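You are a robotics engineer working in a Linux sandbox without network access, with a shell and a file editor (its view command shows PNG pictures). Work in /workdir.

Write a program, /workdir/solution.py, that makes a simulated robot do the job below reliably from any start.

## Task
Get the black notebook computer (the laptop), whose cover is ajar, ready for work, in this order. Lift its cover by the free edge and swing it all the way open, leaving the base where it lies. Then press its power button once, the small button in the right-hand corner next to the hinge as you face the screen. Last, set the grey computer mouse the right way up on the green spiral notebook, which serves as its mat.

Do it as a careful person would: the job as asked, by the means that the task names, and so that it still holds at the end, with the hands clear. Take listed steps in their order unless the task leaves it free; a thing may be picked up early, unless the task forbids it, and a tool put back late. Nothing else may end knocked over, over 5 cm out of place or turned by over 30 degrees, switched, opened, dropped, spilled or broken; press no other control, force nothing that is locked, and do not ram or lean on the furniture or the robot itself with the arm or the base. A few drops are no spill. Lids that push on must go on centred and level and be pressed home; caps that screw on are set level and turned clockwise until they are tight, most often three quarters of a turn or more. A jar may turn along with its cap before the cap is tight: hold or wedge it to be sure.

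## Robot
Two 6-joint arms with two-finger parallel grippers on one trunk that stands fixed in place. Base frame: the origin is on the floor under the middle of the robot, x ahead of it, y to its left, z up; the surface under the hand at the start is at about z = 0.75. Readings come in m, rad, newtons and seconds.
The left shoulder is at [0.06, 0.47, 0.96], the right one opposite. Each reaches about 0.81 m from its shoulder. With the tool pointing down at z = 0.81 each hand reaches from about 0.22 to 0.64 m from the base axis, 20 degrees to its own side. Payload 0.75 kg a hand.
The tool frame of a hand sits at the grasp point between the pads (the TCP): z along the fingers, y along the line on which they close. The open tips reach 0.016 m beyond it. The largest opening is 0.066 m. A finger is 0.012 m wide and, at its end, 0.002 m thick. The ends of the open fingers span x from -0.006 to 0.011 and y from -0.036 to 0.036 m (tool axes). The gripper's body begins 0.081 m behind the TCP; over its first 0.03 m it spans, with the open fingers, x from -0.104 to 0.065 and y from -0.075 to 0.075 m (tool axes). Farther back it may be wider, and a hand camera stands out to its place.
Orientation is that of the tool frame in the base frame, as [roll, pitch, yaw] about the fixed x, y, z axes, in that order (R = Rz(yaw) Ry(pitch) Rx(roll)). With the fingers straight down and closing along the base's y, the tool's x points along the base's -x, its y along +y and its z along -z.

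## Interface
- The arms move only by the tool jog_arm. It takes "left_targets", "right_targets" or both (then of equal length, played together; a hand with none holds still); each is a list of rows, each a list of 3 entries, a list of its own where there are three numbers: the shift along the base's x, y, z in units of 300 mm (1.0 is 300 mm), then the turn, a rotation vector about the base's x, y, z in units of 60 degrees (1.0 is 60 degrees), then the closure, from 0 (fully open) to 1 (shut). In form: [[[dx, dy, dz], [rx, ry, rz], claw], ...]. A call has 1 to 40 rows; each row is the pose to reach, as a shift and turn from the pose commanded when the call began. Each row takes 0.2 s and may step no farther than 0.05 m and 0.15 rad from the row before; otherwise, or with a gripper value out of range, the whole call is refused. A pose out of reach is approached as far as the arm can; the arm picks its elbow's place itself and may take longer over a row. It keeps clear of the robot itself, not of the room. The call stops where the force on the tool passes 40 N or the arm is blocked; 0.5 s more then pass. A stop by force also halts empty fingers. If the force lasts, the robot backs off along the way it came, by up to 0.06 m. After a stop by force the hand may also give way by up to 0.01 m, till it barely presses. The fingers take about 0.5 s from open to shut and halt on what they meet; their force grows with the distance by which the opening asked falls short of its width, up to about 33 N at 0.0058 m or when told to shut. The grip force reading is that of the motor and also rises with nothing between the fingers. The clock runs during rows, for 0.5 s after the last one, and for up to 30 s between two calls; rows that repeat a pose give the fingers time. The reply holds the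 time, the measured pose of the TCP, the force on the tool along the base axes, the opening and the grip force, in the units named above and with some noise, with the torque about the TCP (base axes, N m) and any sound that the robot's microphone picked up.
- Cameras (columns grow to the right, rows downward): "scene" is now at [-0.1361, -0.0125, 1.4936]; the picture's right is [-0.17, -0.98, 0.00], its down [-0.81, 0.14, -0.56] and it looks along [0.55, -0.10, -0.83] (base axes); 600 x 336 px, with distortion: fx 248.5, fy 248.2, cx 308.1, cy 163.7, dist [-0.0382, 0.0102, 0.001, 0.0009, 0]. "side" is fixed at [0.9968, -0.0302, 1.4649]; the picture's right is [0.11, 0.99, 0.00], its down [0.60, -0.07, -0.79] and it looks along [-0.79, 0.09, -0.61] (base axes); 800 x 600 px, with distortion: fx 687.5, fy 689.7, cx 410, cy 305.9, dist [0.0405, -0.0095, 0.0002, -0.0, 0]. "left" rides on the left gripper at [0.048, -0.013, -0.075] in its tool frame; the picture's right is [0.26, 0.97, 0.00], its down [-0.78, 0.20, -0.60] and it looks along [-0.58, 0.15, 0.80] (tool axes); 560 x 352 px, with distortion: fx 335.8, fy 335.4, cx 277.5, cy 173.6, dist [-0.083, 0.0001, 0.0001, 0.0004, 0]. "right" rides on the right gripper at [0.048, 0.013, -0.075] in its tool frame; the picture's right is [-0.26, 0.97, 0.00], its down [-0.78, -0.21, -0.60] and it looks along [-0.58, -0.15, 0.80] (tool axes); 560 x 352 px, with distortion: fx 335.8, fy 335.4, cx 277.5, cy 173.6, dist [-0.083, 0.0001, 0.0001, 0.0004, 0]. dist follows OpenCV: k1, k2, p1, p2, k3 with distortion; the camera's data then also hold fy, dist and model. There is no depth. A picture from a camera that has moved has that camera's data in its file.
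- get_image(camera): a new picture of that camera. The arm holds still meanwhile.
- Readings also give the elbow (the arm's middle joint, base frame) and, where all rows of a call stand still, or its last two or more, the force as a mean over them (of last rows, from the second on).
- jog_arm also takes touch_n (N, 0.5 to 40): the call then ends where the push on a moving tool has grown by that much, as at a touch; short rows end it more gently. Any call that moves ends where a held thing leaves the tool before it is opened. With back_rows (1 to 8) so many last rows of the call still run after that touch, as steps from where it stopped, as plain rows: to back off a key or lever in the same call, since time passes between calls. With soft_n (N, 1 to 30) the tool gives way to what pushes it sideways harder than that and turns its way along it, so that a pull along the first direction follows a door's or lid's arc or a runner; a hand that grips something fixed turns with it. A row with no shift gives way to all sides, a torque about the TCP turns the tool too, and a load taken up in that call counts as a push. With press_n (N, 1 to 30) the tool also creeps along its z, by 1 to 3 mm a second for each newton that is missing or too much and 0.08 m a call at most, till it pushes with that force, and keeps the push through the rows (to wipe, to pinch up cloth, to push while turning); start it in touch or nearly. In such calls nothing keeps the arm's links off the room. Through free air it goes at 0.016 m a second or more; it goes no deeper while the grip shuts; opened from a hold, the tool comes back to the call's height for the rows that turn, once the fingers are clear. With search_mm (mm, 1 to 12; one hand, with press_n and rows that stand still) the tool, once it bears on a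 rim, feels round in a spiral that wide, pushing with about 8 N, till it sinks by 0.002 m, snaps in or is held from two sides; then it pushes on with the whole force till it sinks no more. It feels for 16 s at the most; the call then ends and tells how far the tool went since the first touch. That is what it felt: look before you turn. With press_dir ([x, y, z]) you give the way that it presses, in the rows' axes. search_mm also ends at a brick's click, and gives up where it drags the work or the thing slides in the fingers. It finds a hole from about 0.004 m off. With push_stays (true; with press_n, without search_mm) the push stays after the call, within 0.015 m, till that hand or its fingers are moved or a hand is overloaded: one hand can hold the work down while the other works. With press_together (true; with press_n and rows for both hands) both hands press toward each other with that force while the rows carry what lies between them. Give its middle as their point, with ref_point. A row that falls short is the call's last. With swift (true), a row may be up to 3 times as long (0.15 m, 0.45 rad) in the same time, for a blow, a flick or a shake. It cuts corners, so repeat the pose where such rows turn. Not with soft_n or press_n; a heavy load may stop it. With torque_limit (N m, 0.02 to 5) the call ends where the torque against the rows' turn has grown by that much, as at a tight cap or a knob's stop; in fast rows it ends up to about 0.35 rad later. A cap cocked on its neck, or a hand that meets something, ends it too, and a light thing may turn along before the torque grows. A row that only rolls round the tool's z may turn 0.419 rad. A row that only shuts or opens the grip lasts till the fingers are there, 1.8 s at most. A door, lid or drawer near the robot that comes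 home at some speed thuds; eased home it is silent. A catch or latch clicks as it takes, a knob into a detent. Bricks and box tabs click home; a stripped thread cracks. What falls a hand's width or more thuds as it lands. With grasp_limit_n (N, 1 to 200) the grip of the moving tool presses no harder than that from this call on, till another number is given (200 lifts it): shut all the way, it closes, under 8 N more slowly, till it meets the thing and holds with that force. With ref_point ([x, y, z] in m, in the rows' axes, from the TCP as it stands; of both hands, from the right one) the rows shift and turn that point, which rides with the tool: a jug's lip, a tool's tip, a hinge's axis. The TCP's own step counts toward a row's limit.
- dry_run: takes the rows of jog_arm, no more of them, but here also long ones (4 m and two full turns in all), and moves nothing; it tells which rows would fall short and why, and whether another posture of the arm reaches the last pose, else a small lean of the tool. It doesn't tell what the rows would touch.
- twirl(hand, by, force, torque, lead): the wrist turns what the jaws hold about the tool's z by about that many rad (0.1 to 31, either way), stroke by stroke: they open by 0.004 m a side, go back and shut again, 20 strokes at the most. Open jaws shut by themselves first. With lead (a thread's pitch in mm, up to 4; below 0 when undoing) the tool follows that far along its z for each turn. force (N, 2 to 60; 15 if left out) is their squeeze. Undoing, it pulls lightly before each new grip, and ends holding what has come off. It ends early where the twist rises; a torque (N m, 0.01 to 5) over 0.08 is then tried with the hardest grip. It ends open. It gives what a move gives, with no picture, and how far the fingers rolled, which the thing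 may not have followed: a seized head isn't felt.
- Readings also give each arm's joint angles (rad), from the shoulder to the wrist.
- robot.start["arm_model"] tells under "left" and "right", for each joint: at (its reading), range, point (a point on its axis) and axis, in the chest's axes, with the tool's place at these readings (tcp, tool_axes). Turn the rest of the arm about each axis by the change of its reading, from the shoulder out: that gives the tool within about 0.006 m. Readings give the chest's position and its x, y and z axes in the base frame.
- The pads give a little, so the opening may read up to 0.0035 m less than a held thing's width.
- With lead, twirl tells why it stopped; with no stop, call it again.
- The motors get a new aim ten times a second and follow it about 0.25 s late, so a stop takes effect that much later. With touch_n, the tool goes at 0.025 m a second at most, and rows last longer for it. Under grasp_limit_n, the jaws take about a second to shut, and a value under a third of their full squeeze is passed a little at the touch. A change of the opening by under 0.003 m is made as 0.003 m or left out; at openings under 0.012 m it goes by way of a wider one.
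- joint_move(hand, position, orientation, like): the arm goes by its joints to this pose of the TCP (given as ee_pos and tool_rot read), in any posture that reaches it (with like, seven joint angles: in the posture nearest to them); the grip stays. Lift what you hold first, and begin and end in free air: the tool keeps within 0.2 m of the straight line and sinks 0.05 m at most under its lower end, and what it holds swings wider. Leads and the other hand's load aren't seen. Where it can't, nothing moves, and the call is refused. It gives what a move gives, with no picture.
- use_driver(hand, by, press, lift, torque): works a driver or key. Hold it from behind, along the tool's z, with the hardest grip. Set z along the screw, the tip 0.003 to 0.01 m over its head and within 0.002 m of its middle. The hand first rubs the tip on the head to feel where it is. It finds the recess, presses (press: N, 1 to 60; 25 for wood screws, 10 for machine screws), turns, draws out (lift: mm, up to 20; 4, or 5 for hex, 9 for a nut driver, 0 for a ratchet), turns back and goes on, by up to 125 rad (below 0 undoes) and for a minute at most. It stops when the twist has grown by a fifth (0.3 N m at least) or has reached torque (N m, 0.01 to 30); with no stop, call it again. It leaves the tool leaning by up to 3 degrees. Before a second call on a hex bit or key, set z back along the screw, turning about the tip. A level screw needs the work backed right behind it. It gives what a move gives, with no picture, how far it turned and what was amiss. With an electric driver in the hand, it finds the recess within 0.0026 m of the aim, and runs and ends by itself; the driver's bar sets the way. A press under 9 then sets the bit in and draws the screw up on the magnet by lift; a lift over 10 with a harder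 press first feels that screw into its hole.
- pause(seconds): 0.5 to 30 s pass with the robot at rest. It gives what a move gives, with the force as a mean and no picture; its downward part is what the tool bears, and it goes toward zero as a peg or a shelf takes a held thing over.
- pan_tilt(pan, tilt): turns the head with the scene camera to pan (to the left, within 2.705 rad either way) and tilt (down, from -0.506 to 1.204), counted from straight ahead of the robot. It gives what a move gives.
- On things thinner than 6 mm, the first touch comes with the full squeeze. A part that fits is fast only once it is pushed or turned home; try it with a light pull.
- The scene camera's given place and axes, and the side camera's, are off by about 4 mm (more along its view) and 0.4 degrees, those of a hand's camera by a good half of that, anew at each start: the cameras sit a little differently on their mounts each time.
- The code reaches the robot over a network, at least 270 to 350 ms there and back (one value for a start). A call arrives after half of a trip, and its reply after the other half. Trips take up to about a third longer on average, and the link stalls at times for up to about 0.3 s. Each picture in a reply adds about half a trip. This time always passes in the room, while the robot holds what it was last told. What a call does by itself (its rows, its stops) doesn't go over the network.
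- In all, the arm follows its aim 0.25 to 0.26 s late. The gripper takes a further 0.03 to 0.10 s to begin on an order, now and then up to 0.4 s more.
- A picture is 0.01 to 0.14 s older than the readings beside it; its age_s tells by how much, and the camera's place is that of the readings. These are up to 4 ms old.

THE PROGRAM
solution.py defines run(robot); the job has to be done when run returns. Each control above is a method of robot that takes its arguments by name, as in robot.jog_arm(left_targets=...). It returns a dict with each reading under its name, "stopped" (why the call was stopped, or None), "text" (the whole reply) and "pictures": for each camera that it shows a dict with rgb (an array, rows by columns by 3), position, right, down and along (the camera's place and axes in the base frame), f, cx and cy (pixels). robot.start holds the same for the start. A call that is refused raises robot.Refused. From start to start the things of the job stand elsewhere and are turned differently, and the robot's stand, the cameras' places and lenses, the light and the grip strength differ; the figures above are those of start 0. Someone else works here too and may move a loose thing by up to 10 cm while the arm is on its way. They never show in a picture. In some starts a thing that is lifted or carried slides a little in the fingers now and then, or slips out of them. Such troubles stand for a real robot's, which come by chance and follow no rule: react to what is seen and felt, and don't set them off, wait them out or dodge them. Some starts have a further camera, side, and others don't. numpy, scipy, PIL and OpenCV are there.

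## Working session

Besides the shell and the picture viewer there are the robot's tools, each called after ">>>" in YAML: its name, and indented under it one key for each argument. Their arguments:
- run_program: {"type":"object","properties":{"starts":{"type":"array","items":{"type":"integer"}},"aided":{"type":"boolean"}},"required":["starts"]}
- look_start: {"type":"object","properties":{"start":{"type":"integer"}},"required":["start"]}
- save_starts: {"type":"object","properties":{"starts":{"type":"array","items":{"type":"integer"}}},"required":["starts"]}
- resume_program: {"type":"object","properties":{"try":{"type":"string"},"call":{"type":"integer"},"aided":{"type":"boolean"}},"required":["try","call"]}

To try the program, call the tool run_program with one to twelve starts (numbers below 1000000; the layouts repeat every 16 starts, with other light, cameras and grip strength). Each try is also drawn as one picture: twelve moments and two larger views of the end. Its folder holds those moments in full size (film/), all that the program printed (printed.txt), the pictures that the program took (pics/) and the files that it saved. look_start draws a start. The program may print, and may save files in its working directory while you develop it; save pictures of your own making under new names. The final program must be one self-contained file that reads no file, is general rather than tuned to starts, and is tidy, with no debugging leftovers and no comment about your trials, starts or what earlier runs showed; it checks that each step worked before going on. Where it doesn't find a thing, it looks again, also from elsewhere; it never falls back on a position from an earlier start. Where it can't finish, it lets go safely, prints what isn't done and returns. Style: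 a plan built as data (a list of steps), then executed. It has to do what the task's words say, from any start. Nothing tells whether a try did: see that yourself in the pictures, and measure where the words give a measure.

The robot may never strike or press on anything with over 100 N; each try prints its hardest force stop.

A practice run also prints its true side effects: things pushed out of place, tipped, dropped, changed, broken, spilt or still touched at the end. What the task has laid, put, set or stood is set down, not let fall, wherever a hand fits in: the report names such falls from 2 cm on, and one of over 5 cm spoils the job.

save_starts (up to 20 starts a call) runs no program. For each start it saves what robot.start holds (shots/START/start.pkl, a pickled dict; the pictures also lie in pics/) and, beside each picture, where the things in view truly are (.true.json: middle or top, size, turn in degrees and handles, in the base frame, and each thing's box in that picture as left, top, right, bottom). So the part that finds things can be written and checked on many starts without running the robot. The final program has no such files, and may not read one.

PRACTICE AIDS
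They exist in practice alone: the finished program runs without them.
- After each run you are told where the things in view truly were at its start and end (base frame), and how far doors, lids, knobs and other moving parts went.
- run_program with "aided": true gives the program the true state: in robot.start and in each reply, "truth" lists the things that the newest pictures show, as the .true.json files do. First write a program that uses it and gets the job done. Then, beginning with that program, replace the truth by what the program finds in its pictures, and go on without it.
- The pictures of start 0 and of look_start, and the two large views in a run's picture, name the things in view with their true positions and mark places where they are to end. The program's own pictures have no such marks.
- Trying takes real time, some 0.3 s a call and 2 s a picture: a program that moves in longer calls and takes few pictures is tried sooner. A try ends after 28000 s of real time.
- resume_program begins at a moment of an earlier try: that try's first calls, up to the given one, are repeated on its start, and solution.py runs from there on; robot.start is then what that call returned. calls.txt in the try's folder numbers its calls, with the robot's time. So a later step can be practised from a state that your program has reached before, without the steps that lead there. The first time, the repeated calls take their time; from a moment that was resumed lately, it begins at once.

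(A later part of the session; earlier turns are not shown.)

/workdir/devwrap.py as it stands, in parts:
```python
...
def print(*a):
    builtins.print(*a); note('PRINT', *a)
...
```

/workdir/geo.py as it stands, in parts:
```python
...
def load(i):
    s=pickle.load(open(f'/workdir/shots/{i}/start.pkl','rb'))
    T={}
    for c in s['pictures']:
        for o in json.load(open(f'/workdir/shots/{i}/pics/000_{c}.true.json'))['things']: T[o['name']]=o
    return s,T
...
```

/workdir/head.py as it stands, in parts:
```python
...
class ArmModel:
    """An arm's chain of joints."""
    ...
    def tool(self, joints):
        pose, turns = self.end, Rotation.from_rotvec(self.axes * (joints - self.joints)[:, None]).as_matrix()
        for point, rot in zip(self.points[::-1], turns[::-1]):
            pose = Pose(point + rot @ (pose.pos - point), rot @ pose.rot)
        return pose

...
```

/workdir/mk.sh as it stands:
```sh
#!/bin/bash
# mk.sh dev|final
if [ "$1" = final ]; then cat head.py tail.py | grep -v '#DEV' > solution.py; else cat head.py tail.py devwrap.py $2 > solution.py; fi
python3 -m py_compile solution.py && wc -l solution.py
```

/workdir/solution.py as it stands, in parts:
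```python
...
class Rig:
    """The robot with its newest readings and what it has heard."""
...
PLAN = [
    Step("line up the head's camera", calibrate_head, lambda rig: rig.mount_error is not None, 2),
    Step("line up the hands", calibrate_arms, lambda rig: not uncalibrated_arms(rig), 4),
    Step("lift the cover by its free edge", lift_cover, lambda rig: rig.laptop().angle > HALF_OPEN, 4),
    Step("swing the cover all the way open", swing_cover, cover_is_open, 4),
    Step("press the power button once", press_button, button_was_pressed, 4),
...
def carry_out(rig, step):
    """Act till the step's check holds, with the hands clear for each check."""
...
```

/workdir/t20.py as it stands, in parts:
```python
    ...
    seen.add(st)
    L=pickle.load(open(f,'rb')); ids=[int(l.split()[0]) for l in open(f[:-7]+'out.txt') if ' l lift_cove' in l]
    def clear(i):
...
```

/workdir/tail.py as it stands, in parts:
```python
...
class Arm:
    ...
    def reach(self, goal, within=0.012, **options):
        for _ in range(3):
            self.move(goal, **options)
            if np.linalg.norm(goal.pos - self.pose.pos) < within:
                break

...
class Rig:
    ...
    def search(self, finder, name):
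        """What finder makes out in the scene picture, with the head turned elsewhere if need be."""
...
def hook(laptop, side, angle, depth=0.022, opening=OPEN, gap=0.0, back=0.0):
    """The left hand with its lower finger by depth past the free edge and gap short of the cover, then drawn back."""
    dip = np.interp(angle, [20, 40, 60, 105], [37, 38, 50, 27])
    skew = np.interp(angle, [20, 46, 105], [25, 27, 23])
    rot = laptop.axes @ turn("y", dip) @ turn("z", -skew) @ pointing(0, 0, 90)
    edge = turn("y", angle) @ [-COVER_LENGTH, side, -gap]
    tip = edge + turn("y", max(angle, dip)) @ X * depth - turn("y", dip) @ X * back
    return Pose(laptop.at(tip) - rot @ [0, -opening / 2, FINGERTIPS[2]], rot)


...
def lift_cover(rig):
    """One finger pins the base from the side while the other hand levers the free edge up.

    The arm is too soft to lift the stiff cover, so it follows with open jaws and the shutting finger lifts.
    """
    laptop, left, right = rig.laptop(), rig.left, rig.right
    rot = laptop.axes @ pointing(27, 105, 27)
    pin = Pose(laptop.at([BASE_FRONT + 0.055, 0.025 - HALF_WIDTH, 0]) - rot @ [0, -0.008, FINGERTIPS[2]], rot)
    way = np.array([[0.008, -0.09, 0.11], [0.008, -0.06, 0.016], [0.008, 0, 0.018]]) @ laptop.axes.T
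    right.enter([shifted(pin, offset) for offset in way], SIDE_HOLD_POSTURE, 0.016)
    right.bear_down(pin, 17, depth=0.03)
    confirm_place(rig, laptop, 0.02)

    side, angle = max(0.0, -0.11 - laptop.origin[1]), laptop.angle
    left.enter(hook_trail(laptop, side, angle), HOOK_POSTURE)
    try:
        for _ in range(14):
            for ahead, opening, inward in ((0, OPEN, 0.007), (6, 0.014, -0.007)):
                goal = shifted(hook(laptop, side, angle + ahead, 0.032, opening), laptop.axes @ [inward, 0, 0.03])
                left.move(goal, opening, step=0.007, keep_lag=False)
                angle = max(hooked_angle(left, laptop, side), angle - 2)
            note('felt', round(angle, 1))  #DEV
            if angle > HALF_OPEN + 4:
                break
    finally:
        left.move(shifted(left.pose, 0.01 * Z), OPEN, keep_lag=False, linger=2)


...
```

```bash
cd /workdir && awk '/===== lift the cover by its free edge 0/{f=1} /===== swing/{exit} f{print}' runs/037_start2004/out.txt | grep -v felt | cut -c1-165 | sed 's/lift_cove/lift/' | sed -n '1,52p'; echo; awk '/===== lift the cover by its free edge 0/{f=1} /===== swing/{exit} f{print}' runs/030_start164/out.txt | grep "lift_cove" | cut -c1-150 | sed 's/lift_cove/lift/'| head -8
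```

```text
   #33 ===== lift the cover by its free edge 0
   #34 laptop [540.8 -132.8 -0.2 20.5] 0.298 ERR [-2.2 -2.8 -0.2 0.5]
35 r enter [353 -388 895] e [-6 1 2] 1 lag [1 0 0] F [2 -1 4] w 66 | lid 20.0 [0 0 0] -0.0
36 r enter [354 -388 894] e [1 -0 -1] 0 lag [0 0 1] F [3 -1 4] w 16 | lid 20.0 [0 0 0] -0.0
37 r enter [356 -361 799] e [-3 -1 1] 1 lag [4 1 2] F [-8 -0 7] w 16 | lid 20.0 [0 0 0] -0.0
38 r enter [361 -300 797] e [2 -1 -4] 0 lag [2 2 5] F [7 -1 -2] w 16 | lid 20.0 [0 0 0] -0.0
39 r bear_down [351 -298 792] e [0 1 1] 0 lag [2 1 5] F [8 -1 -2] w 16 | lid 20.0 [0 0 0] -0.0
40 r bear_down [351 -298 789] e [-1 1 4] 1 lag [3 -0 1] F [-2 0 7] w 16 | lid 20.0 [0 0 0] -0.0
41 r bear_down [351 -297 788] e [1 0 4] 1 lag [2 -1 -3] F [-8 1 14] w 15 | lid 20.0 [0 0 0] -0.0
42 r bear_down [353 -297 787] e [1 0 6] 1 lag [1 -1 -9] F [-12 -2 25] w 14 | lid 19.9 [0 0 0] -0.0
   #43 laptop [540.3 -133.2 -0.3 20.6] 0.266 ERR [-2.7 -3.2 -0.3 0.7]
44 l enter [291 -95 938] e [-5 7 -4] 4 lag [-1 -6 10] F [-4 19 1] w 66 | lid 19.9 [0 0 0] -0.0 R [353 -297 787] [-11 -2 26]
45 l enter [293 -104 894] e [-2 -2 2] 0 lag [1 -4 9] F [-4 12 4] w 66 | lid 19.9 [0 0 0] -0.0 R [353 -297 787] [-12 -2 25]
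46 l enter [295 -105 877] e [-0 -3 5] 1 lag [2 -1 4] F [0 -6 5] w 66 | lid 19.9 [0 0 0] -0.0 R [353 -297 787] [-12 -3 26]
47 l enter [334 -98 857] e [-2 4 -6] 1 lag [3 -6 10] F [-6 18 4] w 66 | lid 19.8 [0 0 0] -0.0 R [353 -297 787] [-11 -2 25]
48 l lift [349 -96 867] e [-4 6 -36] 3 lag [4 -7 36] F [-2 2 -8] w 66 | lid 19.8 [0 0 0] -0.0 R [353 -297 787] [-11 -2 25]
49 l lift [336 -94 860] e [5 8 -39] 0 lag [-5 -8 38] F [11 -25 -7] w 15 | lid 21.1 [1 0 0] -0.0 R [353 -296 787] [-10 -3 25]
50 l lift [353 -96 876] e [-3 7 -32] 1 lag [3 -7 33] F [-4 5 -6] w 66 | lid 21.2 [1 0 0] -0.0 R [353 -296 787] [-10 -2 25]
51 l lift [335 -98 875] e [-1 5 -33] 1 lag [1 -4 33] F [4 -9 -8] w 14 | lid 24.3 [2 -1 0] -0.0 R [354 -297 787] [-10 -3 24]
52 l lift [358 -96 886] e [-3 7 -35] 0 lag [3 -7 36] F [-1 3 -7] w 66 | lid 24.3 [2 -1 0] -0.0 R [354 -297 787] [-10 -2 24]
53 l lift [342 -98 885] e [1 4 -33] 0 lag [-1 -3 33] F [8 -20 -9] w 14 | lid 27.0 [2 -1 0] -0.6 R [354 -296 787] [-9 -3 24]
54 l lift [364 -97 898] e [-3 5 -34] 0 lag [3 -6 35] F [-2 4 -6] w 66 | lid 27.0 [2 -1 0] -0.6 R [354 -296 787] [-10 -2 23]
55 l lift [349 -99 893] e [1 3 -37] 0 lag [-1 -3 37] F [8 -22 -9] w 14 | lid 29.6 [2 -1 0] -0.6 R [354 -296 787] [-9 -3 24]
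56 l lift [369 -98 911] e [-4 4 -31] 0 lag [4 -4 32] F [-4 6 -4] w 66 | lid 29.6 [2 -1 0] -0.6 R [354 -296 787] [-10 -2 23]
57 l lift [358 -98 904] e [1 4 -38] 0 lag [-1 -4 38] F [8 -23 -9] w 15 | lid 33.1 [3 -1 0] -0.6 R [354 -296 787] [-9 -1 24]
58 l lift [377 -99 922] e [-3 4 -32] 1 lag [3 -4 32] F [-3 5 -6] w 66 | lid 33.1 [3 -1 0] -0.6 R [354 -296 787] [-9 -2 24]
59 l lift [365 -100 916] e [-0 2 -36] 0 lag [0 -2 36] F [9 -22 -8] w 14 | lid 36.8 [3 -1 0] -0.6 R [354 -296 787] [-9 -3 23]
60 l lift [385 -99 934] e [-4 3 -32] 0 lag [4 -3 33] F [-6 11 -6] w 66 | lid 36.8 [3 -1 0] -0.6 R [354 -296 787] [-8 -2 23]
61 l lift [376 -99 924] e [1 3 -39] 1 lag [-1 -3 39] F [7 -22 -8] w 14 | lid 39.9 [4 -2 0] -0.6 R [354 -296 787] [-8 -0 23]
62 l lift [393 -99 943] e [-5 3 -32] 0 lag [4 -3 33] F [-7 15 -7] w 66 | lid 39.9 [4 -2 0] -0.6 R [354 -296 787] [-8 0 23]
63 l lift [383 -100 933] e [-0 2 -38] 1 lag [0 -3 38] F [4 -8 -8] w 14 | lid 42.6 [6 -3 0] -1.1 R [355 -296 787] [-6 -3 22]
64 l lift [402 -98 951] e [-4 4 -32] 0 lag [4 -4 33] F [-6 14 -6] w 66 | lid 42.6 [6 -3 0] -1.1 R [355 -296 787] [-8 -2 22]
65 l lift [392 -99 941] e [-1 3 -38] 0 lag [1 -3 38] F [0 5 -7] w 14 | lid 45.1 [9 -6 0] -2.3 R [356 -296 787] [-6 -1 21]
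66 l lift [409 -100 960] e [-6 2 -30] 1 lag [6 -2 31] F [-8 16 -6] w 66 | lid 45.1 [9 -6 0] -2.3 R [356 -296 787] [-6 -1 23]
67 l lift [399 -100 950] e [-3 2 -37] 0 lag [3 -2 37] F [-4 9 -7] w 14 | lid 47.4 [11 -8 0] -2.3 R [356 -296 787] [-5 0 21]
68 l lift [417 -100 968] e [-7 2 -29] 1 lag [7 -2 30] F [-17 32 -7] w 66 | lid 47.4 [11 -8 0] -2.3 R [356 -296 787] [-5 0 21]
69 l lift [409 -101 957] e [-1 1 -36] 1 lag [1 -1 36] F [0 3 -8] w 14 | lid 49.7 [15 -13 0] -4.0 R [357 -297 787] [-4 -1 22]
70 l lift [409 -100 947] e [-0 1 -19] 1 lag [0 -1 19] F [4 -8 2] w 66 | lid 49.7 [15 -13 0] -4.0 R [357 -297 787] [-3 -1 20]
71 l reach [410 -100 958] e [-1 2 -13] 1 lag [1 -3 32] F [-4 10 -7] w 66 | lid 49.7 [15 -13 0] -4.0 R [357 -297 787] [-3 -0 20]
72 l reach [412 -103 969] e [1 -0 -2] 0 lag [0 -2 34] F [-4 8 -7] w 66 | lid 49.7 [15 -13 0] -4.0 R [357 -297 787] [-4 -0 20]
73 l reach [371 -106 993] e [3 -4 1] 0 lag [-3 2 32] F [10 -24 0] w 66 | lid 49.7 [15 -13 0] -4.0 R [357 -297 787] [-4 -0 21]
74 l reach [365 -101 1005] e [-2 1 -7] 1 lag [-2 1 39] F [-0 2 -8] w 66 | lid 49.7 [15 -13 0] -4.0 R [357 -297 787] [-5 0 22]
75 l reach [367 -104 1067] e [-1 -2 5] 0 lag [-1 3 34] F [-3 9 -9] w 66 | lid 49.7 [15 -13 0] -4.0 R [357 -297 787] [-3 0 20]
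76 l withdraw [301 466 1077] e [1 -4 -3] 3 lag [-5 0 4] F [12 -1 6] w 66 | lid 49.6 [15 -13 0] -4.0 R [357 -297 787] [-4 -0 21]
77 r reach [351 -300 788] e [-8 -1 -13] 2 lag [5 -0 4] F [-2 1 2] w 16 | lid 49.6 [15 -13 0] -4.0
78 r reach [354 -301 791] e [-5 -2 -9] 1 lag [10 1 13] F [-5 2 -8] w 16 | lid 49.6 [15 -13 0] -4.0
79 r reach [360 -356 801] e [1 3 2] 0 lag [8 -2 11] F [-2 0 -8] w 16 | lid 49.6 [15 -13 0] -4.0
80 r reach [363 -387 890] e [4 2 -2] 0 lag [4 -3 13] F [-2 2 -8] w 16 | lid 49.6 [15 -13 0] -4.0
81 r withdraw [296 -471 1070] e [-4 -1 -10] 2 lag [-0 1 9] F [1 -1 -8] w 16 | lid 49.6 [15 -13 0] -4.0
82 r withdraw [296 -472 1070] e [0 -0 0] 0 lag [-0 1 9] F [-0 -0 -0] w 66 | lid 49.6 [15 -13 0] -4.0
   #83 laptop [559.1 -144.8 -3.8 48.9] 0.331 ERR [1.1 -1.8 0.2 -0.7]
   #83 ===== lift the cover by its free edge 1

26 l lift [354 -96 866] e [-3 6 -36] 3 lag [3 -6 36] F [-2 4 -10] w 66 | lid 19.6 [0 0 0] -0.0 R [357 -296 784] [-11 -1 26]
27 l lift [336 -97 862] e [2 5 -34] 1 lag [-2 -5 34] F [8 -20 -10] w 14 | lid 22.9 [1 0 0] -0.0 R [357 -296 784] [-10 -2 26]
28 l lift [357 -95 875] e [-3 7 -35] 0 lag [3 -7 35] F [-3 3 -7] w 66 | lid 22.9 [1 0 0] -0.0 R [357 -296 784] [-10 -2 25]
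29 l lift [339 -99 877] e [0 3 -30] 1 lag [-0 -3 30] F [7 -19 -7] w 14 | lid 26.0 [1 0 0] -0.0 R [358 -296 784] [-10 -2 24]
30 l lift [364 -95 888] e [-3 7 -35] 1 lag [3 -7 35] F [-2 4 -8] w 66 | lid 26.0 [1 0 0] -0.0 R [358 -296 784] [-10 -2 25]
31 l lift [347 -99 890] e [1 3 -31] 1 lag [-1 -3 31] F [8 -19 -6] w 14 | lid 29.8 [1 0 0] -0.0 R [358 -296 784] [-9 -2 24]
32 l lift [371 -98 903] e [-3 4 -34] 1 lag [3 -4 34] F [-2 4 -7] w 66 | lid 29.7 [1 0 0] -0.0 R [358 -296 784] [-10 -2 24]
33 l lift [356 -100 902] e [-0 1 -33] 0 lag [0 -1 33] F [8 -22 -7] w 14 | lid 33.6 [1 0 0] -0.0 R [358 -296 784] [-10 -2 24]
```

```bash
cd /workdir && python3 sm.py 037 | grep -v "stopped in row" | cut -c1-220; cat > e21.py <<'E'
def real_run(robot):
    rig = Rig(robot)
    for step in PLAN[:-3]:
        if not carry_out(rig, step._replace(attempts=2)): break
E
(cat head_v5.py tail_v5.py; sed 's/arm.lag/(arm.aim - arm.pose.pos)/' devwrap.py; cat e21.py) > solution.py
```

```text
## 037_start1001 lift 19 53.5 [8 -6] -1.7 F 23; swin 10 105.0 [12 -7] -2.9 F 34; end 105.0 [3 -7] -0.0 Fmax 34 92 l swing_c
  lap 0.257 btn 0.88 blue 0.51 mouse 1.5 1.51 2.19 1.47 1.47 1.96 lean 0 tilt max 2 end 0 zmax 37
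   136 r bear_down  F [-3 -4 10] heard: click
## 037_start2002 lift 17 54.8 [8 -6] -1.7 F 22; swin 12 105.0 [19 -8] -4.6 F 34; end 105.0 [1 -7] -1.1 Fmax 34 100 l swing_
  lap 0.297 btn 0.89 blue 0.54 mouse 1.66 1.73 2.25 1.27 1.66 2.0 1.8 2.11 lean 0 tilt max 2 end 0 zmax 37
   136 r bear_down  F [-3 -1 8] heard: click
## 037_start2004 lift 28 52.2 [30 -27] -8.0 F 38; swin 5 43.4 [78 -77] -29.2 F 39; end 43.4 [78 -77] -29.2 Fmax 39 206 l swing_
  lap 0.22 btn  blue mouse lean tilt max  end zmax 0
   #220 PRINT Not done: swing the cover all the way open; press the power button once; set the mouse on the notebook; leave the cover all the way open.
## 037_start2012 lift 19 53.1 [4 -2] -0.6 F 22; swin 10 105.0 [9 -2] -2.3 F 32; end 105.0 [1 -2] 0.6 Fmax 32 92 l swing_c
  lap 0.231 btn 0.91 blue 0.56 mouse 1.55 1.55 2.48 1.93 1.67 2.09 lean 12 tilt max 1 end 0 zmax 36
   47 l enter [205 -105 874] e [-35 -3 11] 1 lag [-1   row 1 (row 1: the arm would meet the robot's body; short by 0.005 m and 0.0 rad)
   137 r bear_down  F [2 2 11] heard: click
## 037_start2013 lift 17 53.8 [0 0] -0.0 F 22; swin 10 105.0 [3 4] -1.1 F 31; end 105.0 [-3 2] 1.7 Fmax 31 90 l swing_c
  lap 0.237 btn 0.94 blue 0.62 mouse 1.84 1.84 2.04 1.83 1.57 2.01 lean 4 tilt max 1 end 0 zmax 38
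   135 r bear_down  F [-5 -3 10] heard: click
## 037_start2014 lift 19 52.9 [5 -4] -1.1 F 21; swin 11 105.0 [12 -5] -3.4 F 32; end 105.0 [-1 -4] -0.0 Fmax 32 92 l swing_c
  lap 0.29 btn 0.93 blue 0.57 mouse 1.92 1.92 2.38 1.62 1.39 1.36 2.02 lean 0 tilt max 15 end 14 zmax 38
   137 r bear_down  F [-6 -3 12] heard: click
```

>>> run_program:
  starts: [2004,2020,2036]
  aided: true

```text
start 2004: the program ran to its end; ended at 173 s after 101 calls; force stops 1, the hardest at 40 N; side effects: none; picture: runs/038_start2004/film.png
truly, at the start (base frame, m): laptop lid middle [0.432, -0.13, 0.813], turned to 20.0 degrees (shut 0.0, open 105.0); computer mouse middle [0.332, 0.226, 0.769], turned 171.0 degrees; notebook middle [0.495, 0.17, 0.756], turned -90.0 degrees; laptop middle [0.425, -0.13, 0.76], turned 90.0 degrees
truly, at the end (base frame, m): laptop lid middle [0.592, -0.142, 0.887], turned to 105.0 degrees (shut 0.0, open 105.0); computer mouse middle [0.332, 0.226, 0.769], turned 171.0 degrees; notebook middle [0.495, 0.17, 0.756], turned -90.0 degrees; Menu key middle [0.578, 0.466, 0.772], slid to -0.0 (shut 0.0, open 0.004); right Ctrl key middle [0.577, 0.443, 0.772], slid to -0.0 (shut 0.0, open 0.004); Fn key middle [0.579, 0.489, 0.772], slid to -0.0 (shut 0.0, open 0.004); Left key middle [0.577, 0.417, 0.772], slid to -0.0 (shut 0.0, open 0.004); right Alt key middle [0.579, 0.513, 0.772], slid to -0.0 (shut 0.0, open 0.004); Down key middle [0.576, 0.398, 0.772], slid to -0.0 (shut 0.0, open 0.004); Right key middle [0.576, 0.38, 0.772], slid to -0.0 (shut 0.0, open 0.004); right Shift key middle [0.597, 0.456, 0.772], slid to -0.0 (shut 0.0, open 0.004); slash key middle [0.597, 0.491, 0.772], slid to -0.0 (shut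 0.0, open 0.004); dot key middle [0.598, 0.51, 0.772], slid to -0.0 (shut 0.0, open 0.004); number pad 0 key middle [0.575, 0.347, 0.772], slid to -0.0 (shut 0.0, open 0.004); Up key middle [0.595, 0.398, 0.772], slid to -0.0 (shut 0.0, open 0.004); Space key middle [0.581, 0.583, 0.772], slid to -0.0 (shut 0.0, open 0.004)
truly, parts that move: laptop lid turns from 0 (shut) to 105 (open) degrees: 20 at the start, 19.8 to 105 on the way, 105 at the end; Menu key slides from 0 (shut) to 4 (open) mm: -0 at the start, -0 to -0 on the way, -0 at the end; right Ctrl key slides from 0 (shut) to 4 (open) mm: -0 at the start, -0 to -0 on the way, -0 at the end; Fn key slides from 0 (shut) to 4 (open) mm: -0 at the start, -0 to -0 on the way, -0 at the end; Left key slides from 0 (shut) to 4 (open) mm: -0 at the start, -0 to -0 on the way, -0 at the end; right Alt key slides from 0 (shut) to 4 (open) mm: -0 at the start, -0 to -0 on the way, -0 at the end; Down key slides from 0 (shut) to 4 (open) mm: -0 at the start, -0 to -0 on the way, -0 at the end; Right key slides from 0 (shut) to 4 (open) mm: -0 at the start, -0 to -0 on the way, -0 at the end
Trying to swing the cover all the way open: stopped in row 2 (left hand): the force on the tool passed its limit at 40 N (the readings are from after the stop); the commanded pose is now the measured one.

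start 2020: the program ran to its end; ended at 176 s after 105 calls; force stops 1, the hardest at 40 N; side effects: none; picture: runs/038_start2020/film.png
truly, at the start (base frame, m): laptop lid middle [0.432, -0.13, 0.813], turned to 20.0 degrees (shut 0.0, open 105.0); computer mouse middle [0.332, 0.226, 0.769], turned 171.0 degrees; notebook middle [0.495, 0.17, 0.756], turned -90.0 degrees; laptop middle [0.425, -0.13, 0.76], turned 90.0 degrees
truly, at the end (base frame, m): laptop lid middle [0.597, -0.151, 0.887], turned to 105.0 degrees (shut 0.0, open 105.0); computer mouse middle [0.332, 0.226, 0.769], turned 171.0 degrees; notebook middle [0.495, 0.17, 0.756], turned -90.0 degrees; Menu key middle [0.578, 0.466, 0.772], slid to -0.0 (shut 0.0, open 0.004); right Ctrl key middle [0.577, 0.443, 0.772], slid to -0.0 (shut 0.0, open 0.004); Fn key middle [0.579, 0.489, 0.772], slid to -0.0 (shut 0.0, open 0.004); Left key middle [0.577, 0.417, 0.772], slid to -0.0 (shut 0.0, open 0.004); right Alt key middle [0.579, 0.513, 0.772], slid to -0.0 (shut 0.0, open 0.004); Down key middle [0.576, 0.398, 0.772], slid to -0.0 (shut 0.0, open 0.004); Right key middle [0.576, 0.38, 0.772], slid to -0.0 (shut 0.0, open 0.004); right Shift key middle [0.597, 0.456, 0.772], slid to -0.0 (shut 0.0, open 0.004); slash key middle [0.597, 0.491, 0.772], slid to -0.0 (shut 0.0, open 0.004); dot key middle [0.598, 0.51, 0.772], slid to -0.0 (shut 0.0, open 0.004); number pad 0 key middle [0.575, 0.347, 0.772], slid to -0.0 (shut 0.0, open 0.004); Up key middle [0.595, 0.398, 0.772], slid to -0.0 (shut 0.0, open 0.004); Space key middle [0.581, 0.583, 0.772], slid to -0.0 (shut 0.0, open 0.004)
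truly, parts that move: laptop lid turns from 0 (shut) to 105 (open) degrees: 20 at the start, 19.8 to 105 on the way, 105 at the end; Menu key slides from 0 (shut) to 4 (open) mm: -0 at the start, -0 to -0 on the way, -0 at the end; right Ctrl key slides from 0 (shut) to 4 (open) mm: -0 at the start, -0 to -0 on the way, -0 at the end; Fn key slides from 0 (shut) to 4 (open) mm: -0 at the start, -0 to -0 on the way, -0 at the end; Left key slides from 0 (shut) to 4 (open) mm: -0 at the start, -0 to -0 on the way, -0 at the end; right Alt key slides from 0 (shut) to 4 (open) mm: -0 at the start, -0 to -0 on the way, -0 at the end; Down key slides from 0 (shut) to 4 (open) mm: -0 at the start, -0 to -0 on the way, -0 at the end; Right key slides from 0 (shut) to 4 (open) mm: -0 at the start, -0 to -0 on the way, -0 at the end
Trying to swing the cover all the way open: stopped in row 2 (left hand): the force on the tool passed its limit at 40 N (the readings are from after the stop); the commanded pose is now the measured one.

start 2036: the program ran to its end; ended at 169 s after 97 calls; force stops 1, the hardest at 40 N; side effects: none; picture: runs/038_start2036/film.png
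truly, at the start (base frame, m): laptop lid middle [0.432, -0.13, 0.813], turned to 20.0 degrees (shut 0.0, open 105.0); computer mouse middle [0.332, 0.226, 0.769], turned 172.0 degrees; notebook middle [0.495, 0.17, 0.756], turned -90.0 degrees; laptop middle [0.425, -0.13, 0.76], turned 90.0 degrees
truly, at the end (base frame, m): laptop lid middle [0.587, -0.14, 0.887], turned to 105.0 degrees (shut 0.0, open 105.0); computer mouse middle [0.332, 0.226, 0.769], turned 172.0 degrees; notebook middle [0.495, 0.17, 0.756], turned -90.0 degrees; Menu key middle [0.578, 0.466, 0.772], slid to -0.0 (shut 0.0, open 0.004); right Ctrl key middle [0.577, 0.443, 0.772], slid to -0.0 (shut 0.0, open 0.004); Fn key middle [0.579, 0.49, 0.772], slid to -0.0 (shut 0.0, open 0.004); Left key middle [0.577, 0.417, 0.772], slid to -0.0 (shut 0.0, open 0.004); right Alt key middle [0.579, 0.513, 0.772], slid to -0.0 (shut 0.0, open 0.004); Down key middle [0.576, 0.398, 0.772], slid to -0.0 (shut 0.0, open 0.004); Right key middle [0.576, 0.38, 0.772], slid to -0.0 (shut 0.0, open 0.004); right Shift key middle [0.596, 0.456, 0.772], slid to -0.0 (shut 0.0, open 0.004); slash key middle [0.597, 0.491, 0.772], slid to -0.0 (shut 0.0, open 0.004); dot key middle [0.598, 0.51, 0.772], slid to -0.0 (shut 0.0, open 0.004); number pad 0 key middle [0.575, 0.347, 0.772], slid to -0.0 (shut 0.0, open 0.004); Space key middle [0.581, 0.583, 0.772], slid to -0.0 (shut 0.0, open 0.004); Up key middle [0.595, 0.398, 0.772], slid to -0.0 (shut 0.0, open 0.004)
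truly, parts that move: laptop lid turns from 0 (shut) to 105 (open) degrees: 20 at the start, 19.8 to 105 on the way, 105 at the end; Menu key slides from 0 (shut) to 4 (open) mm: -0 at the start, -0 to -0 on the way, -0 at the end; right Ctrl key slides from 0 (shut) to 4 (open) mm: -0 at the start, -0 to -0 on the way, -0 at the end; Fn key slides from 0 (shut) to 4 (open) mm: -0 at the start, -0 to -0 on the way, -0 at the end; Left key slides from 0 (shut) to 4 (open) mm: -0 at the start, -0 to -0 on the way, -0 at the end; right Alt key slides from 0 (shut) to 4 (open) mm: -0 at the start, -0 to -0 on the way, -0 at the end; Down key slides from 0 (shut) to 4 (open) mm: -0 at the start, -0 to -0 on the way, -0 at the end; Right key slides from 0 (shut) to 4 (open) mm: -0 at the start, -0 to -0 on the way, -0 at the end
Trying to swing the cover all the way open: stopped in row 2 (left hand): the force on the tool passed its limit at 40 N (the readings are from after the stop); the commanded pose is now the measured one.
```

```bash
cd /workdir && python3 sm.py 038 | grep "##" | cut -c1-220; cat > t28.py <<'E'
# joint torques (from the force reading) along strokes
from head import *
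import pickle,sys,re
np.set_printoptions(precision=1,suppress=True,linewidth=200)
run=sys.argv[1]; L=pickle.load(open(f'runs/{run}/log.pkl','rb')); m=ArmModel(L[0][1]['arm_model']['left'],L[0][1]['chest position'])
def jac(q):
    P=m.tool(q); J=[]
    for k in (0,1,3,4,5,6):
        Q=m.tool(q+1e-4*np.eye(7)[k]); J.append(np.r_[Q.pos-P.pos,Rotation.from_matrix(Q.rot@P.rot.T).as_rotvec()]*1e4)
    return np.array(J).T
for l in [l for l in open(f'runs/{run}/out.txt') if sys.argv[2] in l][int(sys.argv[3]):int(sys.argv[4])]:
    i=int(l.split()[0]); r=L[i][1]; q=np.array(r['left_joint angles']); tau=-jac(q).T@np.r_[r['left_contact_force'],r['left_wrist_torque']]
    print(i,re.search(r'\[.*?\]',l).group(0),re.search(r'lag.* R',l).group(0)[:-2],'q',np.round(np.degrees(np.delete(q,2))).astype(int),'tau',tau[:5],'STOP' if 'stopped in' in l else '')
E
python3 t28.py 038_start2020 "l swing_c" 0 14;  python3 t28.py 037_start2004 "l lift_c" 12 22
```

```text
## 038_start2004 lift 23 52.0 [12 -9] -2.9 F 38; swin 11 105.0 [18 -10] -4.6 F 37; end 105.0 [18 -10] -4.6 Fmax 38 47 l lift_co
## 038_start2020 lift 27 51.8 [18 -15] -4.6 F 36; swin 10 105.0 [24 -18] -6.9 F 40; end 105.0 [24 -18] -6.9 Fmax 40 81 l swing_c
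## 038_start2036 lift 21 54.6 [7 -6] -1.7 F 37; swin 11 105.0 [13 -8] -4.0 F 38; end 105.0 [13 -8] -4.0 Fmax 38 73 l swing_c
81 [465 5 973] lag [17 3 32] F [-28 26 -11] w 66 | lid 53.0 [22 -18 0] -6.3 q [ 51  27  78 -12  31 -47] tau [ -2.8  -5.9 -12.8  -0.8  -6.4] 
82 [482 5 988] lag [19 8 41] F [-26 19 -16] w 66 | lid 58.9 [23 -18 0] -6.3 q [ 49  28  76 -10  31 -48] tau [ -4.3  -8.8 -13.2  -1.1  -6.2] 
83 [504 6 1011] lag [19 12 40] F [-28 21 -16] w 66 | lid 66.8 [23 -18 0] -6.3 q [ 48  29  71 -13  31 -47] tau [ -4.1  -8.4 -13.2  -1.6  -6.2] 
84 [528 2 1022] lag [23 17 38] F [-30 19 -13] w 66 | lid 74.0 [23 -18 0] -6.3 q [ 47  31  67 -15  31 -50] tau [ -4.9  -6.7 -11.8  -1.7  -6.2] 
85 [558 3 1036] lag [22 19 29] F [-28 16 -8] w 66 | lid 82.7 [23 -18 0] -6.3 q [ 46  35  61 -18  30 -49] tau [-4.9 -3.6 -8.5 -1.5 -4.8] 
86 [590 5 1042] lag [19 16 16] F [-29 19 -3] w 66 | lid 91.3 [23 -18 0] -6.3 q [ 44  39  54 -23  29 -49] tau [-3.2 -0.  -6.  -1.1 -4.2] 
87 [619 -1 1030] lag [18 17 12] F [-30 18 0] w 66 | lid 99.5 [23 -18 0] -6.3 q [ 43  45  47 -25  27 -50] tau [-3.7  1.7 -4.1 -1.1 -3.6] 
88 [626 -1 1026] lag [18 18 11] F [-30 19 1] w 66 | lid 101.5 [23 -18 0] -6.3 q [ 43  47  45 -25  27 -50] tau [-2.9  2.1 -3.7 -0.8 -3.5] 
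89 [633 -2 1025] lag [17 19 8] F [-31 22 -0] w 66 | lid 103.8 [23 -18 0] -6.3 q [ 42  49  42 -25  27 -51] tau [-2.3  2.2 -3.5 -0.6 -3.1] 
90 [638 -4 1024] lag [19 21 5] F [2 -3 1] w 66 | lid 105.0 [24 -18 0] -6.9 q [ 42  50  40 -26  27 -50] tau [-0.6  0.3  0.6 -0.1  0.3] STOP
60 [385 -99 934] lag [4 -3 33] F [-6 11 -6] w 66 | lid 36.8 [3 -1 0] -0.6 q [ 69  41  72 -63  35   5] tau [ 0.8 -4.4 -5.2 -1.  -2. ] 
61 [376 -99 924] lag [-1 -3 39] F [7 -22 -8] w 14 | lid 39.9 [4 -2 0] -0.6 q [ 69  41  72 -61  35   6] tau [-2.8 -4.3  2.   0.2  2.7] 
62 [393 -99 943] lag [4 -3 33] F [-7 15 -7] w 66 | lid 39.9 [4 -2 0] -0.6 q [ 68  40  70 -59  34   1] tau [ 1.  -4.8 -6.3 -1.1 -2.3] 
63 [383 -100 933] lag [0 -3 38] F [4 -8 -8] w 14 | lid 42.6 [6 -3 0] -1.1 q [ 68  40  70 -56  35   0] tau [-0.6 -4.5 -0.8 -0.2  1.3] 
64 [402 -98 951] lag [4 -4 33] F [-6 14 -6] w 66 | lid 42.6 [6 -3 0] -1.1 q [ 66  40  68 -52  34  -5] tau [ 1.1 -4.1 -5.6 -0.8 -2.5] 
65 [392 -99 941] lag [1 -3 38] F [0 5 -7] w 14 | lid 45.1 [9 -6 0] -2.3 q [ 67  41  68 -48  36  -8] tau [ 1.5 -4.6 -3.8 -0.5 -1.1] 
66 [409 -100 960] lag [6 -2 31] F [-8 16 -6] w 66 | lid 45.1 [9 -6 0] -2.3 q [ 65  41  65 -47  36 -11] tau [ 1.3 -4.5 -6.2 -0.8 -3. ] 
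67 [399 -100 950] lag [3 -2 37] F [-4 9 -7] w 14 | lid 47.4 [11 -8 0] -2.3 q [ 66  41  64 -42  37 -14] tau [ 0.3 -4.5 -4.6 -0.7 -1.6] 
68 [417 -100 968] lag [7 -2 30] F [-17 32 -7] w 66 | lid 47.4 [11 -8 0] -2.3 q [ 64  41  61 -39  38 -18] tau [ 1.5 -4.2 -9.4 -1.1 -5.4] 
69 [409 -101 957] lag [1 -1 36] F [0 3 -8] w 14 | lid 49.7 [15 -13 0] -4.0 q [ 65  42  61 -37  39 -19] tau [ 0.9 -4.7 -3.3 -0.3 -0.8] 
```

```bash
cd /workdir && python3 - <<'E'
def sub(s,a,b):
    assert s.count(a)==1,(a,s.count(a)); return s.replace(a,b)
t=open('tail.py').read()
t=sub(t,"skew = np.interp(angle, [20, 46, 105], [25, 27, 23])","skew = np.interp(side, [0.02, 0.11], [26, 42])  # near the cover's left corner, the hand can line up with its arm")
t=sub(t,"(6, 0.014, -0.007)):","(6, 0.014, -0.0003 * angle)):")
open('tail.py','w').write(t)
E
./mk.sh dev e21.py
```

```text
1069 solution.py
```

>>> run_program:
  starts: [2004,2020]
  aided: true

```text
start 2004: the program ran to its end; ended at 215 s after 122 calls; force stops 1, the hardest at 40 N; side effects: none; picture: runs/039_start2004/film.png
truly, at the start (base frame, m): laptop lid middle [0.432, -0.13, 0.813], turned to 20.0 degrees (shut 0.0, open 105.0); computer mouse middle [0.332, 0.226, 0.769], turned 171.0 degrees; notebook middle [0.495, 0.17, 0.756], turned -90.0 degrees; laptop middle [0.425, -0.13, 0.76], turned 90.0 degrees
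truly, at the end (base frame, m): laptop lid middle [0.6, -0.154, 0.887], turned to 105.0 degrees (shut 0.0, open 105.0); computer mouse middle [0.332, 0.226, 0.769], turned 171.0 degrees; notebook middle [0.495, 0.17, 0.756], turned -90.0 degrees; Menu key middle [0.578, 0.466, 0.772], slid to -0.0 (shut 0.0, open 0.004); right Ctrl key middle [0.577, 0.443, 0.772], slid to -0.0 (shut 0.0, open 0.004); Fn key middle [0.579, 0.489, 0.772], slid to -0.0 (shut 0.0, open 0.004); Left key middle [0.577, 0.417, 0.772], slid to -0.0 (shut 0.0, open 0.004); right Alt key middle [0.579, 0.513, 0.772], slid to -0.0 (shut 0.0, open 0.004); Down key middle [0.576, 0.398, 0.772], slid to -0.0 (shut 0.0, open 0.004); Right key middle [0.576, 0.38, 0.772], slid to -0.0 (shut 0.0, open 0.004); right Shift key middle [0.597, 0.456, 0.772], slid to -0.0 (shut 0.0, open 0.004); slash key middle [0.597, 0.491, 0.772], slid to -0.0 (shut 0.0, open 0.004); number pad 0 key middle [0.575, 0.347, 0.772], slid to -0.0 (shut 0.0, open 0.004); Up key middle [0.595, 0.398, 0.772], slid to -0.0 (shut 0.0, open 0.004); Space key middle [0.581, 0.583, 0.772], slid to -0.0 (shut 0.0, open 0.004); number pad dot key middle [0.574, 0.319, 0.772], slid to -0.0 (shut 0.0, open 0.004)
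truly, parts that move: laptop lid turns from 0 (shut) to 105 (open) degrees: 20 at the start, 19.8 to 105 on the way, 105 at the end; Menu key slides from 0 (shut) to 4 (open) mm: -0 at the start, -0 to -0 on the way, -0 at the end; right Ctrl key slides from 0 (shut) to 4 (open) mm: -0 at the start, -0 to -0 on the way, -0 at the end; Fn key slides from 0 (shut) to 4 (open) mm: -0 at the start, -0 to -0 on the way, -0 at the end; Left key slides from 0 (shut) to 4 (open) mm: -0 at the start, -0 to -0 on the way, -0 at the end; right Alt key slides from 0 (shut) to 4 (open) mm: -0 at the start, -0 to -0 on the way, -0 at the end; Down key slides from 0 (shut) to 4 (open) mm: -0 at the start, -0 to -0 on the way, -0 at the end; Right key slides from 0 (shut) to 4 (open) mm: -0 at the start, -0 to -0 on the way, -0 at the end
Trying to swing the cover all the way open: stopped in row 2 (left hand): the force on the tool passed its limit at 40 N (the readings are from after the stop); the commanded pose is now the measured one.

start 2020: the program ran to its end; ended at 265 s after 147 calls; force stops 2, the hardest at 40 N; side effects: none; picture: runs/039_start2020/film.png
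truly, at the start (base frame, m): laptop lid middle [0.432, -0.13, 0.813], turned to 20.0 degrees (shut 0.0, open 105.0); computer mouse middle [0.332, 0.226, 0.769], turned 171.0 degrees; notebook middle [0.495, 0.17, 0.756], turned -90.0 degrees; laptop middle [0.425, -0.13, 0.76], turned 90.0 degrees
truly, at the end (base frame, m): laptop lid middle [0.561, -0.158, 0.89], turned to 81.8 degrees (shut 0.0, open 105.0); computer mouse middle [0.332, 0.226, 0.769], turned 171.0 degrees; notebook middle [0.495, 0.17, 0.756], turned -90.0 degrees; Menu key middle [0.578, 0.466, 0.772], slid to -0.0 (shut 0.0, open 0.004); right Ctrl key middle [0.577, 0.443, 0.772], slid to -0.0 (shut 0.0, open 0.004); Fn key middle [0.579, 0.489, 0.772], slid to -0.0 (shut 0.0, open 0.004); Left key middle [0.577, 0.417, 0.772], slid to -0.0 (shut 0.0, open 0.004); right Alt key middle [0.579, 0.513, 0.772], slid to -0.0 (shut 0.0, open 0.004); Down key middle [0.576, 0.398, 0.772], slid to -0.0 (shut 0.0, open 0.004); Right key middle [0.576, 0.38, 0.772], slid to -0.0 (shut 0.0, open 0.004); right Shift key middle [0.597, 0.456, 0.772], slid to -0.0 (shut 0.0, open 0.004); slash key middle [0.597, 0.491, 0.772], slid to -0.0 (shut 0.0, open 0.004); dot key middle [0.598, 0.51, 0.772], slid to -0.0 (shut 0.0, open 0.004); number pad 0 key middle [0.575, 0.347, 0.772], slid to -0.0 (shut 0.0, open 0.004); Up key middle [0.595, 0.398, 0.772], slid to -0.0 (shut 0.0, open 0.004); Space key middle [0.581, 0.583, 0.772], slid to -0.0 (shut 0.0, open 0.004)
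truly, parts that move: laptop lid turns from 0 (shut) to 105 (open) degrees: 20 at the start, 19.8 to 81.8 on the way, 81.8 at the end; Menu key slides from 0 (shut) to 4 (open) mm: -0 at the start, -0 to -0 on the way, -0 at the end; right Ctrl key slides from 0 (shut) to 4 (open) mm: -0 at the start, -0 to -0 on the way, -0 at the end; Fn key slides from 0 (shut) to 4 (open) mm: -0 at the start, -0 to -0 on the way, -0 at the end; Left key slides from 0 (shut) to 4 (open) mm: -0 at the start, -0 to -0 on the way, -0 at the end; right Alt key slides from 0 (shut) to 4 (open) mm: -0 at the start, -0 to -0 on the way, -0 at the end; Down key slides from 0 (shut) to 4 (open) mm: -0 at the start, -0 to -0 on the way, -0 at the end; Right key slides from 0 (shut) to 4 (open) mm: -0 at the start, -0 to -0 on the way, -0 at the end
Trying to swing the cover all the way open: stopped in row 5 (left hand): the force on the tool passed its limit at 40 N (the readings are from after the stop); the commanded pose is now the measured one.
Trying to swing the cover all the way open: stopped in row 8 (left hand): the force on the tool passed its limit at 40 N (the readings are from after the stop); the commanded pose is now the measured one.
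```

```bash
cd /workdir && cat > lg.sh <<'E'
#!/bin/bash
# lg.sh run pattern [sed-range]
grep -E "$2" runs/$1/out.txt | sed -E 's/ [lr] (lift_cove|swing_cov)//; s/ \| lid//; s/ w 66//; s/stops so far[^N]*N//; s/stopped in row ([0-9]+).*/STOP \1/; s/(left|right) hand out of reach.*/OOR/' | sed -n "${3:-1,\$}p"
E
chmod +x lg.sh; ./lg.sh 039_start2020 "lift_cove.* w 1[0-9] |r bear|r swing"; ./lg.sh 039_start2020 "l swing"; echo; ./lg.sh 039_start2004 "l swing"
```

```text
39 r bear_down [360 -293 795] e [3 1 3] 1 lag [-1 1 0] F [4 -1 4] w 16 20.0 [0 0 0] -0.0
40 r bear_down [356 -294 788] e [-1 0 -0] 0 lag [-0 0 1] F [4 0 4] w 16 20.0 [0 0 0] -0.0
41 r bear_down [354 -294 784] e [-2 1 1] 0 lag [2 -1 -1] F [-9 -1 12] w 16 20.0 [0 0 0] -0.0
42 r bear_down [357 -294 783] e [0 1 5] 1 lag [2 -2 -6] F [-10 -0 21] w 14 19.9 [0 0 0] -0.0
43 r bear_down [358 -293 783] e [1 1 3] 1 lag [1 -2 -9] F [-12 -1 27] w 14 19.9 [0 0 0] -0.0
50 [340 -96 860] e [4 7 -38] 1 lag [-4 -7 38] F [12 -25 -14] w 13 21.7 [1 0 0] -0.0 R [358 -293 783] [-11 -1 27]
52 [338 -98 873] e [-1 4 -32] 1 lag [1 -4 32] F [8 -20 -8] w 14 24.0 [1 0 0] -0.0 R [359 -293 783] [-10 -3 25]
54 [344 -99 882] e [-0 4 -35] 0 lag [0 -4 35] F [8 -21 -9] w 14 26.5 [2 -1 0] -0.0 R [359 -293 783] [-10 -2 26]
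56 [352 -99 894] e [1 3 -35] 0 lag [-1 -3 35] F [8 -20 -9] w 14 30.0 [2 -1 0] -0.0 R [359 -293 783] [-10 -2 26]
58 [359 -100 903] e [-0 3 -39] 0 lag [0 -3 39] F [8 -22 -9] w 15 32.9 [2 -1 0] -0.0 R [359 -293 783] [-9 -2 26]
60 [365 -99 912] e [0 4 -38] 0 lag [-0 -4 38] F [9 -22 -8] w 15 35.6 [3 -1 0] -0.6 R [359 -293 783] [-9 -2 25]
62 [372 -101 923] e [1 2 -35] 0 lag [-1 -2 35] F [8 -20 -7] w 14 38.5 [5 -3 0] -0.6 R [360 -293 783] [-8 -2 24]
64 [379 -102 931] e [-0 1 -36] 1 lag [0 -1 36] F [5 -12 -9] w 14 40.8 [7 -5 0] -1.1 R [361 -293 783] [-7 -2 24]
66 [386 -101 937] e [1 2 -37] 0 lag [-1 -2 37] F [5 -11 -7] w 14 43.0 [9 -7 0] -1.7 R [361 -293 783] [-6 -1 24]
68 [393 -100 942] e [1 3 -38] 1 lag [-1 -3 38] F [1 -0 -8] w 14 44.9 [12 -10 0] -2.9 R [362 -293 783] [-5 -1 23]
70 [402 -102 952] e [2 1 -35] 1 lag [-2 -1 35] F [6 -13 -6] w 14 47.0 [15 -13 0] -4.0 R [362 -294 783] [-5 -1 23]
72 [408 -103 959] e [1 -0 -33] 1 lag [-1 0 33] F [12 -25 -2] w 14 48.7 [20 -19 0] -5.2 R [363 -294 783] [-4 -2 22]
74 [417 -103 966] e [1 -1 -33] 1 lag [-1 0 33] F [10 -20 -3] w 14 50.3 [23 -23 0] -6.9 R [364 -294 783] [-3 -1 22]
96 [387 13 781] e [3 5 -21] 2 lag [-2 -4 24] F [-5 -7 20] w 0 50.2 [24 -22 0] -6.9
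97 [388 13 781] e [9 -0 -0] 1 lag [-11 -4 24] F [6 2 20] w 0 50.2 [24 -22 0] -7.4
127 [395 15 781] e [3 4 -22] 2 lag [-2 -3 25] F [-7 -12 22] w 0 80.3 [27 -22 0] -8.0 
128 [395 16 781] e [8 -0 -0] 1 lag [-10 -2 25] F [7 1 21] w 0 80.3 [27 -21 0] -8.0 
102 [475 4 966] e [-13 -6 -24] 4 lag [17 3 33] F [-30 20 -8] 50.2 [27 -27 0] -8.6 R [394 12 781] [8 2 17]
103 [489 3 980] e [-3 -6 -12] 2 lag [20 9 46] F [-28 14 -13] 55.4 [28 -27 0] -8.6 R [395 13 781] [3 -5 22]
104 [510 4 1006] e [-0 -4 3] 1 lag [20 12 42] F [-31 16 -12] 64.0 [29 -27 0] -8.6 R [395 13 781] [2 -7 22]
105 [534 0 1018] e [-4 -4 3] 1 lag [24 17 40] F [-35 15 -12] 71.6 [29 -27 0] -8.6 R [395 13 781] [1 -6 23]
106 [563 -4 1027] e [-1 -5 4] 1 lag [25 22 36] F [-13 9 -5] 80.3 [29 -27 0] -8.6 R [396 14 781] [2 2 0]  STOP 5
133 [580 -15 1010] e [-17 -12 -17] 3 lag [18 11 31] F [17 -12 2] 81.8 [35 -31 0] -11.5 R [401 16 781] [6 9 0]  STOP 8

97 [460 3 969] e [-14 -6 -19] 3 lag [15 2 31] F [-28 20 -7] 50.2 [23 -19 0] -6.9 R [382 9 787] [7 -0 17]
98 [476 3 983] e [-5 -6 -10] 2 lag [19 8 41] F [-28 14 -14] 55.8 [23 -19 0] -7.4 R [382 10 787] [1 -7 21]
99 [498 3 1005] e [-1 -5 2] 1 lag [19 12 39] F [-30 14 -12] 64.3 [23 -19 0] -7.4 R [383 10 787] [3 -4 21]
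100 [522 -0 1019] e [-4 -5 3] 1 lag [23 18 37] F [-33 12 -11] 72.2 [23 -19 0] -7.4 R [383 10 787] [1 -6 22]
101 [546 -4 1027] e [-5 -6 4] 1 lag [28 24 33] F [-32 10 -6] 79.7 [23 -19 0] -7.4 R [383 10 787] [2 -7 22]
102 [586 7 1044] e [10 7 18] 2 lag [18 17 16] F [-29 12 0] 90.6 [24 -19 0] -7.4 R [384 11 787] [-1 -8 22]
103 [614 -4 1030] e [1 -1 5] 1 lag [17 17 12] F [-32 13 2] 99.1 [24 -19 0] -7.4 R [384 11 787] [1 -8 23]
104 [620 -5 1025] e [-1 -2 1] 0 lag [18 19 11] F [-29 11 4] 101.1 [24 -19 0] -7.4 R [384 11 787] [-0 -9 23]
105 [629 -3 1025] e [2 2 1] 0 lag [17 17 10] F [-33 11 3] 103.6 [24 -19 0] -7.4 R [384 11 787] [0 -9 22]
106 [634 -6 1023] e [-2 -1 2] 0 lag [18 18 8] F [-34 14 6] 105.0 [24 -19 0] -7.4 R [384 10 787] [1 -8 22]
107 [637 -11 1023] e [-3 -6 3] 0 lag [22 23 5] F [-10 5 -2] 105.0 [26 -20 0] -8.6 R [386 11 787] [1 1 1]  STOP 2
```

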